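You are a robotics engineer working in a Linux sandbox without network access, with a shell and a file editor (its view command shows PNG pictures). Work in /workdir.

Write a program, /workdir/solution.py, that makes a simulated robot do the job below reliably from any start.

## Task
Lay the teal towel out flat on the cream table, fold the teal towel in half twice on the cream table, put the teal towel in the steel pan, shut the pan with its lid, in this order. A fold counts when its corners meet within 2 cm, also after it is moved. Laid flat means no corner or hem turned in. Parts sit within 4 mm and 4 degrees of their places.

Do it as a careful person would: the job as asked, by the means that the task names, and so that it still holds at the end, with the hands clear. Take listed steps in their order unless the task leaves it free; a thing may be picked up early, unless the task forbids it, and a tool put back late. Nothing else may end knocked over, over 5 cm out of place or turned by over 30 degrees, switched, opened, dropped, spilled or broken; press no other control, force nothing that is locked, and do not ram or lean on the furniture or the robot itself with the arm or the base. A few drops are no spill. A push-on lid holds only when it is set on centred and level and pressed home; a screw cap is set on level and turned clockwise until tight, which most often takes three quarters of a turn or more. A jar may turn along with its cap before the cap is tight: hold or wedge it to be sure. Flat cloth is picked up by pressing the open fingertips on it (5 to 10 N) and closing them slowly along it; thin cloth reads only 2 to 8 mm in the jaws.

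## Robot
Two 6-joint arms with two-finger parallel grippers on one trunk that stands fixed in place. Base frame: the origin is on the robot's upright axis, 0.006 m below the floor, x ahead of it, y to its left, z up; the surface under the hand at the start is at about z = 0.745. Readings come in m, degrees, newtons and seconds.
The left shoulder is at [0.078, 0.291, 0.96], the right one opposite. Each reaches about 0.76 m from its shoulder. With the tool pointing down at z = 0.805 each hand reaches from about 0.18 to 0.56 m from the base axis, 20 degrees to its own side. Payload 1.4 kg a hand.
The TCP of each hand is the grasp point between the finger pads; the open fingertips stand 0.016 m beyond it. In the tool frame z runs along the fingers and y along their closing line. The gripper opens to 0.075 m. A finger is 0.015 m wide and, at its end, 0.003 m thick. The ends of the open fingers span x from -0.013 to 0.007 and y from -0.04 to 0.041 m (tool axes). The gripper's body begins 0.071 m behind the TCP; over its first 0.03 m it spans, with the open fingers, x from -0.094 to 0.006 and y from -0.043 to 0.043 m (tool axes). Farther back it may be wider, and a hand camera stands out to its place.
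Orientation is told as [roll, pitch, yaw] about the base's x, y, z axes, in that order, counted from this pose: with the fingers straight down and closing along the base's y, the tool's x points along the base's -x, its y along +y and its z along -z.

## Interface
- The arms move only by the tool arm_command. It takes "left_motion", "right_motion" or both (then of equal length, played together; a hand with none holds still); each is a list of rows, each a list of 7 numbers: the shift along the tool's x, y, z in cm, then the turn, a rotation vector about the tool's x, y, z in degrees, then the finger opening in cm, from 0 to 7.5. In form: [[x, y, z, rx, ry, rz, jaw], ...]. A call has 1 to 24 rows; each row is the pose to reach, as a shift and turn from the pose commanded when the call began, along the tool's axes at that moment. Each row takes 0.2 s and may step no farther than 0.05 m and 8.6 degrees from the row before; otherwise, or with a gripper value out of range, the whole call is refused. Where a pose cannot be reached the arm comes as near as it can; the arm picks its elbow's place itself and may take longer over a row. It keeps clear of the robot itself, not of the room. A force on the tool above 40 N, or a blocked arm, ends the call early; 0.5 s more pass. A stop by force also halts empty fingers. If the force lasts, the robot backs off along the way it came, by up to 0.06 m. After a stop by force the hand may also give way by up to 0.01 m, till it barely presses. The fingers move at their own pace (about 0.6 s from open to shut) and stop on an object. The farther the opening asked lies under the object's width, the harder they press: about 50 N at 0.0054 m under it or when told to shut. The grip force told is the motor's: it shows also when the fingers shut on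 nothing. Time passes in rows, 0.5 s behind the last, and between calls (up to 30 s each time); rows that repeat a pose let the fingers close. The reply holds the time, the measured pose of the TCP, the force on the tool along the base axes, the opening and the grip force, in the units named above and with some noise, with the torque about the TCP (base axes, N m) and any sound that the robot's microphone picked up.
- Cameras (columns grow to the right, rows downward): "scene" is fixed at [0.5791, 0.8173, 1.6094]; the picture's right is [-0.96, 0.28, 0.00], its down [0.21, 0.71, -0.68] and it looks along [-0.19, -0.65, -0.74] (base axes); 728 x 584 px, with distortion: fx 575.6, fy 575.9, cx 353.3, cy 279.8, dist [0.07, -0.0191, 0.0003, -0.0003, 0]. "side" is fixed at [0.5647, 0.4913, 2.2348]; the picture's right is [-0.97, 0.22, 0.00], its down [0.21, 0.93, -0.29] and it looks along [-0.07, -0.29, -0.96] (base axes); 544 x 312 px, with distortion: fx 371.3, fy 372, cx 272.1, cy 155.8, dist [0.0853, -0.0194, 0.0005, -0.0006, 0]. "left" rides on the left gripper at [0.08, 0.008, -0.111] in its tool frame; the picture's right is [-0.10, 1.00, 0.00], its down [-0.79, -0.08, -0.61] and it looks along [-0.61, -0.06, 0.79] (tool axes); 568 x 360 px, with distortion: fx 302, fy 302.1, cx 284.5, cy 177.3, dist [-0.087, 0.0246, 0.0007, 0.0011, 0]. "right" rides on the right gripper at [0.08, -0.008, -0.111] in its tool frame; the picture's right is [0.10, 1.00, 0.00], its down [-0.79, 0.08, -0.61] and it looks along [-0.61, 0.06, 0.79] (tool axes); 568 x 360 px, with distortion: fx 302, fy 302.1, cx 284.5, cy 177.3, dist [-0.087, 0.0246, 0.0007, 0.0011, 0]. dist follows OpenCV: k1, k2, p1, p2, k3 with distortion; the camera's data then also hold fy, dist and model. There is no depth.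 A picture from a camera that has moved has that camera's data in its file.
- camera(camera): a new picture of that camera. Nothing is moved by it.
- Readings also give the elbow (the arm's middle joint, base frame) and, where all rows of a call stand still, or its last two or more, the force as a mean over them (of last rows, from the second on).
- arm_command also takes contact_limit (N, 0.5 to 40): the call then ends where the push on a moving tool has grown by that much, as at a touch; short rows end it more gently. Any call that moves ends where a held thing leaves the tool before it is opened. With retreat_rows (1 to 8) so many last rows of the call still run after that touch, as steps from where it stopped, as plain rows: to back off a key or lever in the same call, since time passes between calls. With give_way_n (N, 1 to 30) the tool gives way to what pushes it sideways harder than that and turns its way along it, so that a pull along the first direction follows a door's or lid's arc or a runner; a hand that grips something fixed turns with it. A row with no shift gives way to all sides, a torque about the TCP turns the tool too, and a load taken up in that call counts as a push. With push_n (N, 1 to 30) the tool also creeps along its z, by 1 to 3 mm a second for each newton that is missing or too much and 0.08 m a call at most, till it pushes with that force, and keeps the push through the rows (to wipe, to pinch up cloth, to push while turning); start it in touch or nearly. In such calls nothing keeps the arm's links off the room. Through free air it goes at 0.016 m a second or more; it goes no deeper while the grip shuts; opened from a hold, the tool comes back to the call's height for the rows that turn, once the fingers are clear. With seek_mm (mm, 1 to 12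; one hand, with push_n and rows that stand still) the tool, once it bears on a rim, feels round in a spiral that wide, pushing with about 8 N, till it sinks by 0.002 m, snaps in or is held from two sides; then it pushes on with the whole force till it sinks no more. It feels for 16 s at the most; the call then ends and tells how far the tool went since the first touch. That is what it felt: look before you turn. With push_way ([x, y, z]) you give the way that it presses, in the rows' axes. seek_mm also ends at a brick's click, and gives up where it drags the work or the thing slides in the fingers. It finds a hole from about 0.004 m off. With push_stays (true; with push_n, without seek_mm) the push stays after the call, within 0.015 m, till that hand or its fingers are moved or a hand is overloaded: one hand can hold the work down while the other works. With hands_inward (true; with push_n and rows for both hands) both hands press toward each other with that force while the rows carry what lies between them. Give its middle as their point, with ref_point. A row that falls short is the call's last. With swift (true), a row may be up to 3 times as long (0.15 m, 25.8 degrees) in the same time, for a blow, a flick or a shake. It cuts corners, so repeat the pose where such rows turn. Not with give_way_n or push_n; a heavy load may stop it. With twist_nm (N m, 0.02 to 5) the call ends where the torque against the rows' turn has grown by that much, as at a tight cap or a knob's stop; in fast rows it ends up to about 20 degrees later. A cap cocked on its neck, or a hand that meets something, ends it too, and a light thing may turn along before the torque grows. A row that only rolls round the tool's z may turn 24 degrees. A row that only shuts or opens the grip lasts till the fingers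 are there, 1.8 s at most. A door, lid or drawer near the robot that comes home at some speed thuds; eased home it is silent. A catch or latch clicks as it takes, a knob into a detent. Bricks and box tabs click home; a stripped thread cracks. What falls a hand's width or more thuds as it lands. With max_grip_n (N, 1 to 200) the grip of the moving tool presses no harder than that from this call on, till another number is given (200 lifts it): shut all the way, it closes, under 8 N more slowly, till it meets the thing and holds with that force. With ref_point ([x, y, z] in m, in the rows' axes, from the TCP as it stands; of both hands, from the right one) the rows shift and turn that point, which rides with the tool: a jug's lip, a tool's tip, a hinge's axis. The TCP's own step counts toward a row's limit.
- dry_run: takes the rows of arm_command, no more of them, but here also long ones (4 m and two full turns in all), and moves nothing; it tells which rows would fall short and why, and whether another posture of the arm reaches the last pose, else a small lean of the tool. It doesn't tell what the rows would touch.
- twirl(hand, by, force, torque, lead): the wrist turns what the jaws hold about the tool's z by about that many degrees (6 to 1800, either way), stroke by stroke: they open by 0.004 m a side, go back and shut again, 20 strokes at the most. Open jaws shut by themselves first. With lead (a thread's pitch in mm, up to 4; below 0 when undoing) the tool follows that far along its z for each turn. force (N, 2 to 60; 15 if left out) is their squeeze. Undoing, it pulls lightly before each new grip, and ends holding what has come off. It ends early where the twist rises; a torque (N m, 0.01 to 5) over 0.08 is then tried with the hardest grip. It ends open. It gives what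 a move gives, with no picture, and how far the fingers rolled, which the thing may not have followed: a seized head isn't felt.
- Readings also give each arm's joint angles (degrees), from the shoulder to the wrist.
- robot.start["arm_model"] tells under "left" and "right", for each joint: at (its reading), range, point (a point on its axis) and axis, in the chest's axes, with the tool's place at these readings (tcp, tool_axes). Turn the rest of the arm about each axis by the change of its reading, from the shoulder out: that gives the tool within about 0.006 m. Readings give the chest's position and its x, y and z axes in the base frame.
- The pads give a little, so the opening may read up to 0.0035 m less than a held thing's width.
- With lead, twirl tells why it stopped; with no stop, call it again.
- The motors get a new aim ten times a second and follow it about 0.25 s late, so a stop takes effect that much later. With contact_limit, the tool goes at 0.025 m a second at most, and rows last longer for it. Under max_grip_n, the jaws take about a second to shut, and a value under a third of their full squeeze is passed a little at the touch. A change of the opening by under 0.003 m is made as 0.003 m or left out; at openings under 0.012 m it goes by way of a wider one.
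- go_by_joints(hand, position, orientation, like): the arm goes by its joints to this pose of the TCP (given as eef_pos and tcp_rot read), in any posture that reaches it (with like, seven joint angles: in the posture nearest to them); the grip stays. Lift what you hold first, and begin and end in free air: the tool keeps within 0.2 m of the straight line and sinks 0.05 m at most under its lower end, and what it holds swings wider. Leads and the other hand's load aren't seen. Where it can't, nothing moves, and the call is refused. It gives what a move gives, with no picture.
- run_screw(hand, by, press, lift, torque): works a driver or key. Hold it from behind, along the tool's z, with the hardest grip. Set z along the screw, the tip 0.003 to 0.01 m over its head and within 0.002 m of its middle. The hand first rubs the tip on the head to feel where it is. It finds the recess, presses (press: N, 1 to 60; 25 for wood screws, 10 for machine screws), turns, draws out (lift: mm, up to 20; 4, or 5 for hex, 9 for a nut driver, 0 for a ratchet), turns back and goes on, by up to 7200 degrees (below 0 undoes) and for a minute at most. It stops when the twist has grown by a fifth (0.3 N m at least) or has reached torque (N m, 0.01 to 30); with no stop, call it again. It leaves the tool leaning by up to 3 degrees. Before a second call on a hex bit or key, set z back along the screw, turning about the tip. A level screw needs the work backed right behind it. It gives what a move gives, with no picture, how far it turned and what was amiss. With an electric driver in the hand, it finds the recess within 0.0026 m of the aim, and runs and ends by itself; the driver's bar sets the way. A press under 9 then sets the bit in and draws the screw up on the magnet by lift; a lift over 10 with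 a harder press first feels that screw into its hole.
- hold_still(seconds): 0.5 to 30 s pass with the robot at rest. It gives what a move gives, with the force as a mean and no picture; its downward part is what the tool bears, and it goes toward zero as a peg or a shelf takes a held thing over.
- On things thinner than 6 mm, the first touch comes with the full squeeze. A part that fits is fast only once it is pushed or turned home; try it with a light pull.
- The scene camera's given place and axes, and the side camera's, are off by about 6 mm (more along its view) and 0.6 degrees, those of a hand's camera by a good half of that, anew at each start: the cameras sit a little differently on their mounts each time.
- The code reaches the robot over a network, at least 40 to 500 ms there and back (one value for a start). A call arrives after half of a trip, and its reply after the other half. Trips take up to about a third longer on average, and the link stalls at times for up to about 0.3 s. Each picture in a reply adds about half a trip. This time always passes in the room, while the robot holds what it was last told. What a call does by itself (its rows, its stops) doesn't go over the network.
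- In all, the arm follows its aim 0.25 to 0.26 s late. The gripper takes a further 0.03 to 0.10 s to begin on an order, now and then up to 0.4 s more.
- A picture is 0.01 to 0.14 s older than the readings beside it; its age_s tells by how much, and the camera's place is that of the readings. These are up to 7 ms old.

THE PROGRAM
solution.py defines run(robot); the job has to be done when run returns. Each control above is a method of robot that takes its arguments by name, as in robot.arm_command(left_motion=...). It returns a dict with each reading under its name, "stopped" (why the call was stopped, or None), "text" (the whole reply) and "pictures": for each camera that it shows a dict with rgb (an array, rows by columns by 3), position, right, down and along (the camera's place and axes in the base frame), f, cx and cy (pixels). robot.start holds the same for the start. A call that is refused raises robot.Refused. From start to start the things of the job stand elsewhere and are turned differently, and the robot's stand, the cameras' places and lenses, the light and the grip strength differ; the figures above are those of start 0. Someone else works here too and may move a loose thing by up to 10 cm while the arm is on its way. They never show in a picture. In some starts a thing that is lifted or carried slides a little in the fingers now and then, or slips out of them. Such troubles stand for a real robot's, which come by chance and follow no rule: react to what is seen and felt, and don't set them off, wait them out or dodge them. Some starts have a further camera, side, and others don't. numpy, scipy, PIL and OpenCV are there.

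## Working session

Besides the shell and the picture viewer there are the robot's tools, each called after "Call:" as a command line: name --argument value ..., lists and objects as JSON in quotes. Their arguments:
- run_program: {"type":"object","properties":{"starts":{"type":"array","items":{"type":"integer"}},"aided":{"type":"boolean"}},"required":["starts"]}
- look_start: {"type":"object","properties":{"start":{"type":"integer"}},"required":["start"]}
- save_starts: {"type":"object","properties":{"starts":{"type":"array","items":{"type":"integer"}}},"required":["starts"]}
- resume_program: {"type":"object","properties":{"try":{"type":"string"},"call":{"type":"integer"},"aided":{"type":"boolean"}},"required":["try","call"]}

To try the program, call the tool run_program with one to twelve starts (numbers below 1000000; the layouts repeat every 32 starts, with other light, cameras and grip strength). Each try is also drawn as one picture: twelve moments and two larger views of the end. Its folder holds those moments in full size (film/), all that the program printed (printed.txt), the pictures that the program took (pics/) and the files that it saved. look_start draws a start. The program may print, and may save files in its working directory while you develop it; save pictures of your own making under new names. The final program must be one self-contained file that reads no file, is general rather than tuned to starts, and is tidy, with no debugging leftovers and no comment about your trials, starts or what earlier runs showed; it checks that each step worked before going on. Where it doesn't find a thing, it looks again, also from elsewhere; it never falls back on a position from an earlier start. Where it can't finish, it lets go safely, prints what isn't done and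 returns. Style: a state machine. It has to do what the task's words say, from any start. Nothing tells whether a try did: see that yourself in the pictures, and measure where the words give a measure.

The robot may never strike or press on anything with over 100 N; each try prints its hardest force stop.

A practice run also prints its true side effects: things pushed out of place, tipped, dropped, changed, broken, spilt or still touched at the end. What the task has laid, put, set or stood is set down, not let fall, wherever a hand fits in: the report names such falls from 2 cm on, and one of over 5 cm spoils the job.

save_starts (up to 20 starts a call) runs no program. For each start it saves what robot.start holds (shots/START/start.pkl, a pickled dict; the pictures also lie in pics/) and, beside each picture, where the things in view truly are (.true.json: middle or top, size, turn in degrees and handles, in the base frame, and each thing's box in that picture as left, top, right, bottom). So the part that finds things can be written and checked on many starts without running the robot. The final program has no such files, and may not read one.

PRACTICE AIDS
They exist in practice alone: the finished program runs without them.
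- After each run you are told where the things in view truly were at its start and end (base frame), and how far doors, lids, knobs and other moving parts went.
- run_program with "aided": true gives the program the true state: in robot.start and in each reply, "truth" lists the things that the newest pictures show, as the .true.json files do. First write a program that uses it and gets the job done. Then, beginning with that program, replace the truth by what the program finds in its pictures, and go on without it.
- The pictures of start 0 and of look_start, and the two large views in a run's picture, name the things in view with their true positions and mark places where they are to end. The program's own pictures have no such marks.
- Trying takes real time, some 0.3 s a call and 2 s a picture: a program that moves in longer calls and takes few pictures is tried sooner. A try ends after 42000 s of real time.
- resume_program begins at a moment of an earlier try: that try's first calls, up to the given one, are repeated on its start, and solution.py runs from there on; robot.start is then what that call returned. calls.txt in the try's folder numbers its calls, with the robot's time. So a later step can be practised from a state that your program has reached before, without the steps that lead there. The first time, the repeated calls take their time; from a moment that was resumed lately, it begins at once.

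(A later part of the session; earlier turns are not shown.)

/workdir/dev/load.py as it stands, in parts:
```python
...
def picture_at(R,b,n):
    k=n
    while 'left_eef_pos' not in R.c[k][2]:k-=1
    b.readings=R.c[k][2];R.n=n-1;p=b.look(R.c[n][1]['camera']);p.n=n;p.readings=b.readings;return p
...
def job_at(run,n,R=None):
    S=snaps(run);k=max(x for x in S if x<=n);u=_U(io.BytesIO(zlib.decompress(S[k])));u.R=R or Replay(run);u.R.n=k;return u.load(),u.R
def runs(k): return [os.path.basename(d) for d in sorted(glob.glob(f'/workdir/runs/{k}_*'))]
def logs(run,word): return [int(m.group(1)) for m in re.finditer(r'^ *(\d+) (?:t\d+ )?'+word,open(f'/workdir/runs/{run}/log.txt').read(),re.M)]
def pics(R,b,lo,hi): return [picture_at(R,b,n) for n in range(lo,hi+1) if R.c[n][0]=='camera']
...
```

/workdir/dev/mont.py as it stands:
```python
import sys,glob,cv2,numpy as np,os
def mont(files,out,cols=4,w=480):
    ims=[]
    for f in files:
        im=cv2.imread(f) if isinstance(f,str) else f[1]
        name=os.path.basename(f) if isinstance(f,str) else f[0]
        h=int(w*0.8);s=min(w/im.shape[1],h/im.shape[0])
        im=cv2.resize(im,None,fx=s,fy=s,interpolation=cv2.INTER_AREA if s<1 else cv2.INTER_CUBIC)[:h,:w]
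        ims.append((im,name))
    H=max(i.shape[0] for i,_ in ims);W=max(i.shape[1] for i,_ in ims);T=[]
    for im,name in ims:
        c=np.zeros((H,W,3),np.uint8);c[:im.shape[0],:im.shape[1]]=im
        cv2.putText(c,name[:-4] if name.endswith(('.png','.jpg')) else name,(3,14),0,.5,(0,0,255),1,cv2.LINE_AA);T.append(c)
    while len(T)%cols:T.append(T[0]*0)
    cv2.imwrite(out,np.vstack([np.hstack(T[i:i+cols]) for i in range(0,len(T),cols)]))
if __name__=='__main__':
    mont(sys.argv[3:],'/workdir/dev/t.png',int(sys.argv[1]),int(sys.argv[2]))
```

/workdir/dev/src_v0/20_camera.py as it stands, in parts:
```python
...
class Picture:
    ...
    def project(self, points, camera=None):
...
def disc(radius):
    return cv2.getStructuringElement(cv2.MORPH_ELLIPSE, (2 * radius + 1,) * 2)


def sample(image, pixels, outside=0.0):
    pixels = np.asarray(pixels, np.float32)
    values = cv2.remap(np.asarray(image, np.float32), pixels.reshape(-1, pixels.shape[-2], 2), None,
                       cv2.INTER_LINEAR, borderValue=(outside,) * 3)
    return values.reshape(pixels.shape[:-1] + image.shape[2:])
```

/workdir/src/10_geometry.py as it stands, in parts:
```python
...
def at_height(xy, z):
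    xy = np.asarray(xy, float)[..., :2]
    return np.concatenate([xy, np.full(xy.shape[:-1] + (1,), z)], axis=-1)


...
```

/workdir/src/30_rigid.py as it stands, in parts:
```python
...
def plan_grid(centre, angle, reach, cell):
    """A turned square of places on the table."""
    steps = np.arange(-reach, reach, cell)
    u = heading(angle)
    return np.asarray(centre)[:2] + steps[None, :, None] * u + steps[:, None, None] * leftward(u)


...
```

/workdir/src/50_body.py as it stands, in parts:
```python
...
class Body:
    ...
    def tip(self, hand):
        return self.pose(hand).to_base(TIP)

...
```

View /workdir/dev/t.png

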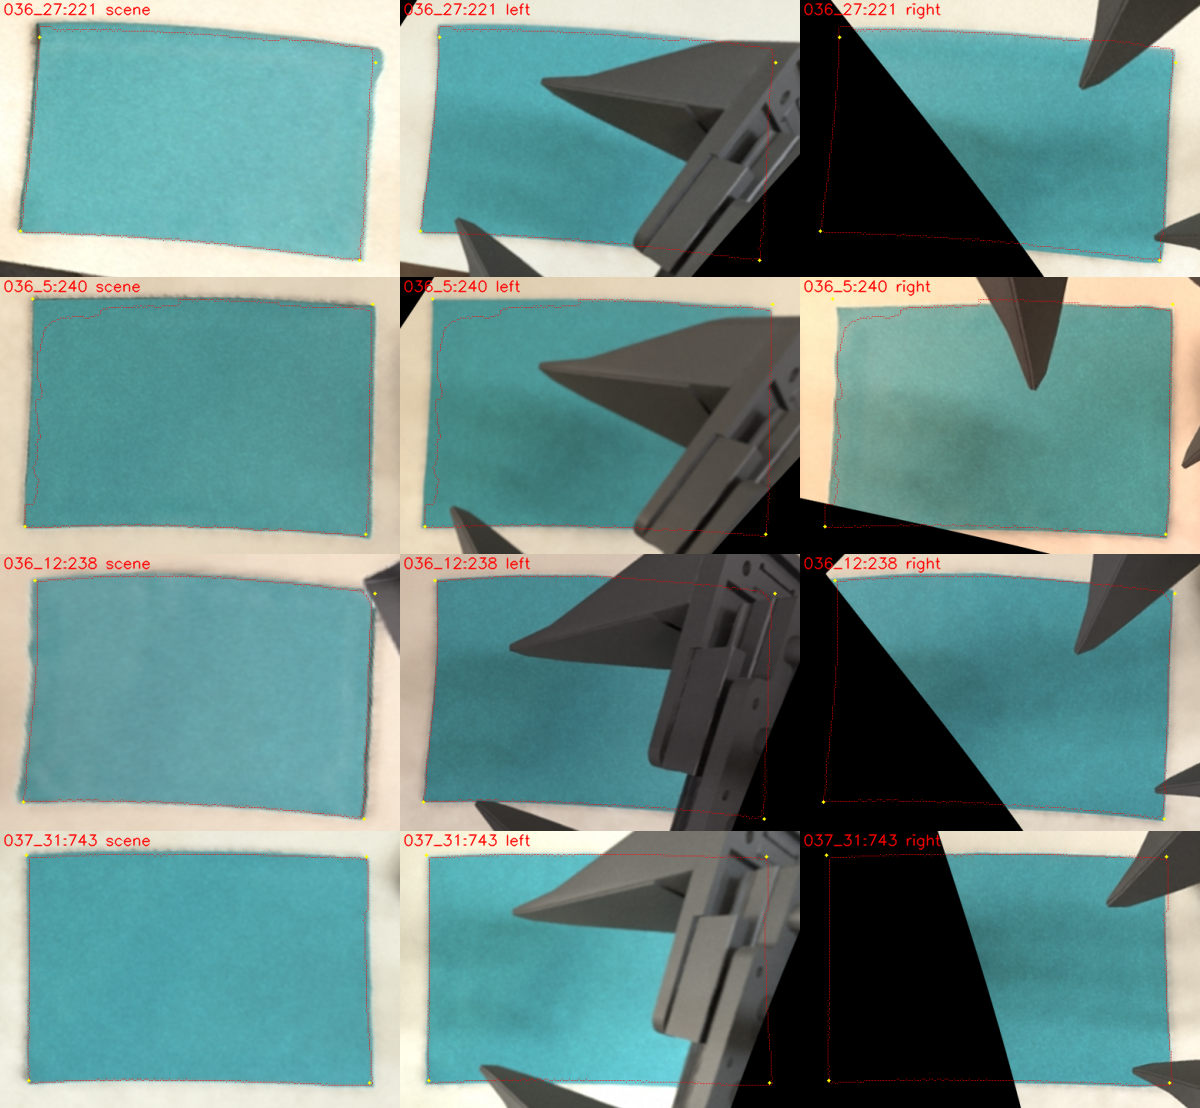

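```bash
cd /workdir; cat src/75_lid.py; sed -n 1,45p src/30_rigid.py; cat > dev/t17.py <<'E'
exec(open('/workdir/dev/load.py').read())
def carve(P,tip):
    g=plan_grid(tip,0,.12,.008).reshape(-1,2)
    for drop in np.arange(.55,.15,-.005):
        teal=0;free=True
        for p in P:
            px=p.project(at_height(g,tip[2]-drop));t=sample(p.fat,px)>.5;teal=teal+t;free=free&(t|(sample(p.hidden,px,1.)>0))
        if np.sum(free&(teal>0))>=6: return drop
    return 0
out=[]
for run in runs('036')+runs('037'):
    R=None
    for n in logs(run,'hang \['):
        job,R=job_at(run,n-1,R);P=pics(R,job.body,n-1,n);tip=job.body.tip(job.holder);c=np.array(R.truth['towel']['own_corners'])
        for p in P:p.fat=cv2.dilate(p.towel,disc(2))
        e=carve(P,tip)-(tip[2]-c[:,2].min());out.append(e)
        if abs(e)>.03:print(run,n,round(e,3),end='; ')
print(len(out),np.percentile(out,[5,25,50,75,95]))
job,R=job_at('036_start5',239);p=picture_at(R,job.body,240);c=np.array(R.truth['towel']['own_corners']);k=(c[:,0]+c[:,1]).argmax()
print(sample(p.tealness,p.project(c[k]+np.linspace(-.1,1,12)[:,None]*(c.mean(0)-c[k]))))
E
python dev/t17.py 2>&1 | grep -v Warn | tail -4
```

```text
# ---------------------------------------------------------------- handling the lid

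@dataclass
class LidMove:
    """One hand takes the lid by its knob with this grip and sets it down at the goal."""
    cost: float
    hand: str
    grip: Pose
    goal: Pose


class Lid:
    """Moving the lid about the table and onto the pan."""

    KNOB_HEIGHT, LIP_HEIGHT, LIFT = 0.032, 0.005, 0.018
    KNOB_WIDTHS = (0.014, 0.036)

    def __init__(self, body, scene, hands):
        self.body, self.scene, self.hands = body, scene, hands

    def knob_pose(self, place, yaw, lean):
        return Pose(place.p + UP * self.KNOB_HEIGHT, tool_axes(place.yaw + yaw * DEG, lean * DEG))

    def grips(self, place):
        """How awkward each grip (hand, yaw on the lid, lean; in degrees) is that can be made at a place."""
        found = {}
        for hand, yaw, lean in itertools.product(HANDS, range(0, 360, 15), range(0, 49, 8)):
            pose = self.knob_pose(place, yaw, lean)
            postures = [posture_for(hand, pose.shifted(UP * rise)) for rise in (-0.01, 0.04)]
            if (all(posture_is_free(hand, posture, 5 * DEG) for posture in postures)
                    and self.scene.gap_to_things(pose, JAW_OPEN, ["pan"]) > 0.008):
                found[hand, yaw, lean] = lean * DEG + 0.5 * abs(postures[0][4]) + 0.1 * abs(postures[0][5])
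        return found

    def plan(self, place, goal, here, there):
        """The easiest move between two places with these grips; a half turn of the lid makes no difference."""
        moves = [(cost + there[hand, (yaw + flip) % 360, lean] + 0.1 * abs(wrap(goal.yaw + flip * DEG - place.yaw)),
                  hand, yaw, lean, flip)
                 for (hand, yaw, lean), cost in here.items() for flip in (0, 180) if (hand, (yaw + flip) % 360, lean) in there]
        if not moves:
            return None
        cost, hand, yaw, lean, flip = min(moves)
        return LidMove(cost, hand, self.knob_pose(place, yaw, lean), level_pose(goal.p, goal.p[2], goal.yaw + flip * DEG))

    def plan_parking(self, site, towel):
        """A move that takes the lid away from the site; None if it is as well placed as it can be."""
        scene, lid = self.scene, self.scene.places["lid"]
        centre, size, angle = cv2.minAreaRect((1000 * towel.cells).astype(np.float32))
        heap = (level_pose(np.array(centre) / 1000, 0, angle * DEG), np.array(size) / 2000)

        def costs(centres, twist):
            rim = centres[:, None] + border((0, 0), lid.yaw + twist, OUTER_HALF)
            to_site, to_edge = outside(site, TOWEL_HALF, rim).min(axis=1), -outside(scene.table, TABLE_HALF, rim).max(axis=1)
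            lacks = [(4, 0.025 - to_site), (1, 0.11 - to_site), (1.5, 0.015 - to_edge), (10, -0.04 - to_edge),
                     (0.05, length(centres - lid.p[:2])), (0.3, length(centres - SHOULDER["left"][:2]) - 0.43)]
            free = np.minimum(outside(*heap, rim), outside(scene.places["pan"], OUTER_HALF, rim)).min(axis=1) > 0.01
            return sum(weight * np.maximum(lack, 0) for weight, lack in lacks) + 0.02 * abs(twist), free

        grid = plan_grid(SHOULDER["left"], 0, 0.64, 0.015).reshape(-1, 2)
        grid = grid[(length(grid - SHOULDER["left"][:2]) < 0.62) & (outside(scene.table, TABLE_HALF, grid) < -0.07)]
        options = []
        for twist in np.arange(-90, 90, 7.5) * DEG:
            cost, free = costs(grid, twist)
            options += [(value, *point, twist) for value, point in zip(cost[free], grid[free])]
        as_it_is, here = costs(lid.p[None, :2], 0.0)[0][0], self.grips(lid)
        for cost, x, y, twist in sorted(options)[:160:4]:
            if cost > as_it_is - 0.035:
                break
            goal = level_pose((x, y), scene.table_z, lid.yaw + twist)
            move = self.plan(lid, goal, here, self.grips(goal))
            if move:
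                return move
        return None

    def seat(self):
        """Where the lid is when it shuts the pan."""
        return self.scene.places["pan"].shifted(UP * (FRAMES["pan"].height - self.LIP_HEIGHT))

    def plan_to_pan(self):
        lid = self.scene.places["lid"]
        return self.plan(lid, self.seat(), self.grips(lid), self.grips(self.seat()))

    def plan_relay(self):
        """A move to between the hands, which leaves the lid turned as the next move wants it."""
        scene, lid, seat = self.scene, self.scene.places["lid"], self.seat()
        centres = plan_grid((0.45, 0.05), 0, 0.3, 0.01).reshape(-1, 2)
        here, on_pan = self.grips(lid), self.grips(seat)
        options = []
        for yaw in seat.yaw + np.arange(0, 180, 15) * DEG:
            rim = centres[:, None] + border((0, 0), yaw, OUTER_HALF)
            free = centres[(outside(seat, OUTER_HALF, centres) > 0.21) & (centres[:, 0] > 0.36)
                           & (outside(scene.table, TABLE_HALF, rim).max(axis=1) < 0)]
            goal = level_pose(free[length(free - [0.3, -0.02]).argmin()], scene.table_z, yaw)
            there = self.grips(goal)
            first, second = self.plan(lid, goal, here, there), self.plan(goal, seat, there, on_pan)
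            if first:
                options.append((first.cost + 3 * (second.cost if second else 10), first))
        if not options:
            raise StepFailed("the lid is out of reach")
        return min(options, key=lambda option: option[0])[1]

    def take(self, move):
        """Grip the knob and lift the lid a little; gives the lid's pose in the hand."""
        body, hand, lid = self.body, move.hand, self.scene.places["lid"]
        above = reaching_pose(hand, move.grip.to_base(TIP) + UP * 0.1, move.grip.axes)
        body.travel({hand: posture_for(hand, above), OTHER[hand]: rest_posture(OTHER[hand], 40 * DEG)}, JAW_OPEN)
        if not self.scene.locate("lid", [body.look(hand)]) or length(self.scene.places["lid"].p - lid.p) > 0.02:
            raise StepFailed("the lid has been moved")
        grip = move.grip.shifted(self.scene.places["lid"].p - lid.p)
        lid = level_pose(self.scene.places["lid"].p, lid.p[2], lid.yaw + wrap(self.scene.places["lid"].yaw - lid.yaw, np.pi))
        body.sink(hand, grip, 0.06, (0.045, 0.025, 0.01, 0.0))
        body.look(hand)
        body.play({hand: [(None, 0.035), (None, 0.0), (None, 0.0)]}, max_grip_n=50)
        if not self.KNOB_WIDTHS[0] < body.opening(hand) < self.KNOB_WIDTHS[1]:
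            raise StepFailed("the fingers missed the lid's knob")
        held = body.pose(hand).inverse() @ lid
        body.look(hand)
        self.hands.guide({hand: [body.aimed_pose(hand).shifted(UP * (self.LIFT + 0.005))]}, 0.3)
        return self.in_hand(hand, held)

    def in_hand(self, hand, held):
        """The lid's pose in the hand, as the hand's camera sees it now."""
        picture, pose = self.body.look(hand), self.body.pose(hand)
        place, share = refine_place([picture], "lid", pose @ held, (14, 8, 4, 3), free=True)
        dbg_lid("in_hand", place, share, pose @ held)
        return pose.inverse() @ place if share > self.scene.LIKELY else held

    def swing(self, hand, held, goal, heights):
        """Carry the lid level to over the goal, at these heights over the table on the way."""
        body = self.body
        start = body.aimed_pose(hand) @ held
        ends = [posture_for(hand, place @ held.inverse()) for place in (start, goal)]
        rough = (ends[1][0] - ends[1][5]) - (ends[0][0] - ends[0][5])
        twist = rough + wrap(goal.yaw - start.yaw - rough)
        poses = []
        for share, height in zip(np.linspace(0, 1, len(heights)), heights):
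            pose = level_pose(start.p + share * (goal.p - start.p), self.scene.table_z + height, start.yaw + share * twist) @ held.inverse()
            outward = unit(at_height(pose.p - SHOULDER[hand], 0))
            detours = (pose.shifted(outward * way) for way in sorted(np.arange(-0.1, 0.2, 0.01), key=abs))
            poses.append(next((p for p in detours if posture_is_free(hand, posture_for(hand, p))), pose))
        self.hands.guide({hand: poses}, 0.5)

    def release(self, hand):
        body = self.body
        body.play({hand: [(None, body.opening(hand) + 0.006), (None, 0.06), (None, 0.06)]})
        for rise in (0.05, 0.06):
            pose = body.aimed_pose(hand)
            body.move({hand: [(reaching_pose(hand, pose.to_base(TIP) + UP * rise, pose.axes), None)]}, 0.4)

    def shift(self, move):
        """Move the lid to another place on the table."""
        held = self.take(move)
        self.swing(move.hand, held, move.goal, [self.LIFT + 0.005] * 12)
        self.scene.places["lid"] = move.goal
        held = self.in_hand(move.hand, held)
        self.body.play({move.hand: [(move.goal.shifted(-0.003 * UP) @ held.inverse(), None)]}, 0.15)
        self.release(move.hand)

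    def shut(self, move):
        """Take the lid over the pan, line it up by what the cameras see, and press it on."""
        body, scene, hand = self.body, self.scene, move.hand
        held = self.take(move)
        scene.view(OTHER[hand], move.goal.p, 0.45), body.look("scene")
        self.swing(hand, held, move.goal, [0.085] * 10)
        for height in (0.03, 0.015):
            held = self.in_hand(hand, held)
            body.sink(hand, move.goal @ held.inverse(), None, (height,) * 2)
            body.look(hand), body.look(OTHER[hand]), body.look("scene")
            dbg_lid("over", move.goal, 0, body.pose(hand) @ held)
        body.play({hand: [(body.aimed_pose(hand).shifted(-0.014 * UP), None)]}, 0.15)
        body.look(hand)
        dbg_lid("on", move.goal, 0, body.pose(hand) @ held)
        self.release(hand)


# ---------------------------------------------------------------- finding the lid and the pan

@dataclass(frozen=True)
class Frame:
    """The rectangle by which a thing is seen: half sides and height over the thing's foot."""
    half: tuple
    height: float
    dark_line: bool

    def points(self, count=24):
        """Points along the sides, and the direction of the side at each."""
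        corners = at_height(rectangle([0, 0], 0, self.half), self.height)
        sides = np.roll(corners, -1, axis=0) - corners
        share = np.linspace(0.04, 0.96, count)[None, :, None]
        return (corners[:, None] + share * sides[:, None]).reshape(-1, 3), np.repeat(unit(sides), count, axis=0)


FRAMES = {"lid": Frame((0.107, 0.142), 0.0025, True), "pan": Frame((0.112, 0.147), 0.060, False)}
PAN_FLOOR = Frame((0.109, 0.144), 0.003, False)
OUTER_HALF = np.array([0.115, 0.150])
TABLE_HALF = np.array([0.35, 0.64])
# Boxes that fill the things: the lid's glass and knob, and the pan's four walls.
SOLIDS = {"lid": np.array([[[-0.115, -0.150, 0], [0.115, 0.150, 0.01]], [[-0.014, -0.014, 0], [0.014, 0.014, 0.04]]]),
          "pan": np.array([[[0.110, -0.148, 0], [0.113, 0.148, 0.06]], [[-0.113, -0.148, 0], [-0.110, 0.148, 0.06]],
                           [[-0.113, 0.145, 0], [0.113, 0.148, 0.06]], [[-0.113, -0.148, 0], [0.113, -0.145, 0.06]]])}


def plan_grid(centre, angle, reach, cell):
    """A turned square of places on the table."""
    steps = np.arange(-reach, reach, cell)
    u = heading(angle)
    return np.asarray(centre)[:2] + steps[None, :, None] * u + steps[:, None, None] * leftward(u)


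def side_scores(plan, half, dark_line):
    """For each cell as the middle: how well two sides along the rows show (half: in cells)."""
    before, after = np.roll(plan, 3 if dark_line else 1, axis=0), np.roll(plan, -3 if dark_line else -1, axis=0)
    if dark_line:
        line = (np.minimum(before, after) - plan) / 0.3
    else:
        along = np.abs(np.roll(plan, 1, axis=1) - np.roll(plan, -1, axis=1))
        line = (np.abs(before - after) - 1.5 * along - 0.02) / 0.15
    line = cv2.dilate(np.nan_to_num(np.clip(line, 0, 1), nan=0.25), np.ones((2, 1), np.uint8))
  for n in logs(run,'hang \['):
036_start0 103 0.087; 036_start0 207 0.096; 036_start0 414 0.079; 036_start10 75 0.142; 036_start10 122 -0.033; 036_start10 189 0.06; 036_start10 293 0.094; 036_start10 356 0.069; 036_start10 393 0.113; 036_start10 434 0.072; 036_start10 474 0.072; 036_start12 312 0.098; 036_start12 398 0.066; 036_start13 76 0.033; 036_start13 101 0.047; 036_start13 130 0.041; 036_start13 160 0.031; 036_start13 189 0.103; 036_start17 77 0.043; 036_start17 102 0.116; 036_start20 78 0.092; 036_start20 222 0.088; 036_start20 402 0.081; 036_start23 76 0.249; 036_start23 116 0.116; 036_start23 184 0.113; 036_start23 250 0.06; 036_start23 354 0.118; 036_start23 434 0.126; 036_start24 102 0.04; 036_start24 274 0.077; 036_start27 109 0.115; 036_start31 76 0.09; 036_start31 254 0.089; 036_start31 396 0.098; 036_start5 76 0.087; 036_start5 134 0.056; 036_start5 318 0.088; 036_start5 343 -0.06; 036_start5 375 0.103; 036_start7 75 0.149; 036_start7 99 0.034; 036_start7 128 0.035; 036_start7 350 0.039; 036_start7 468 0.031; 037_start31 57 0.076; 037_start31 89 0.117; 037_start31 252 0.03; 037_start31 420 0.104; 037_start31 451 0.063; 037_start31 523 0.141; 037_start31 585 0.049; 037_start31 867 -0.057; 037_start31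 1107 0.122; 80 [-0.023 -0.009  0.048  0.093  0.127]
[0.072 0.086 0.41  0.493 0.506 0.495 0.529 0.552 0.569 0.602 0.629 0.663]
```

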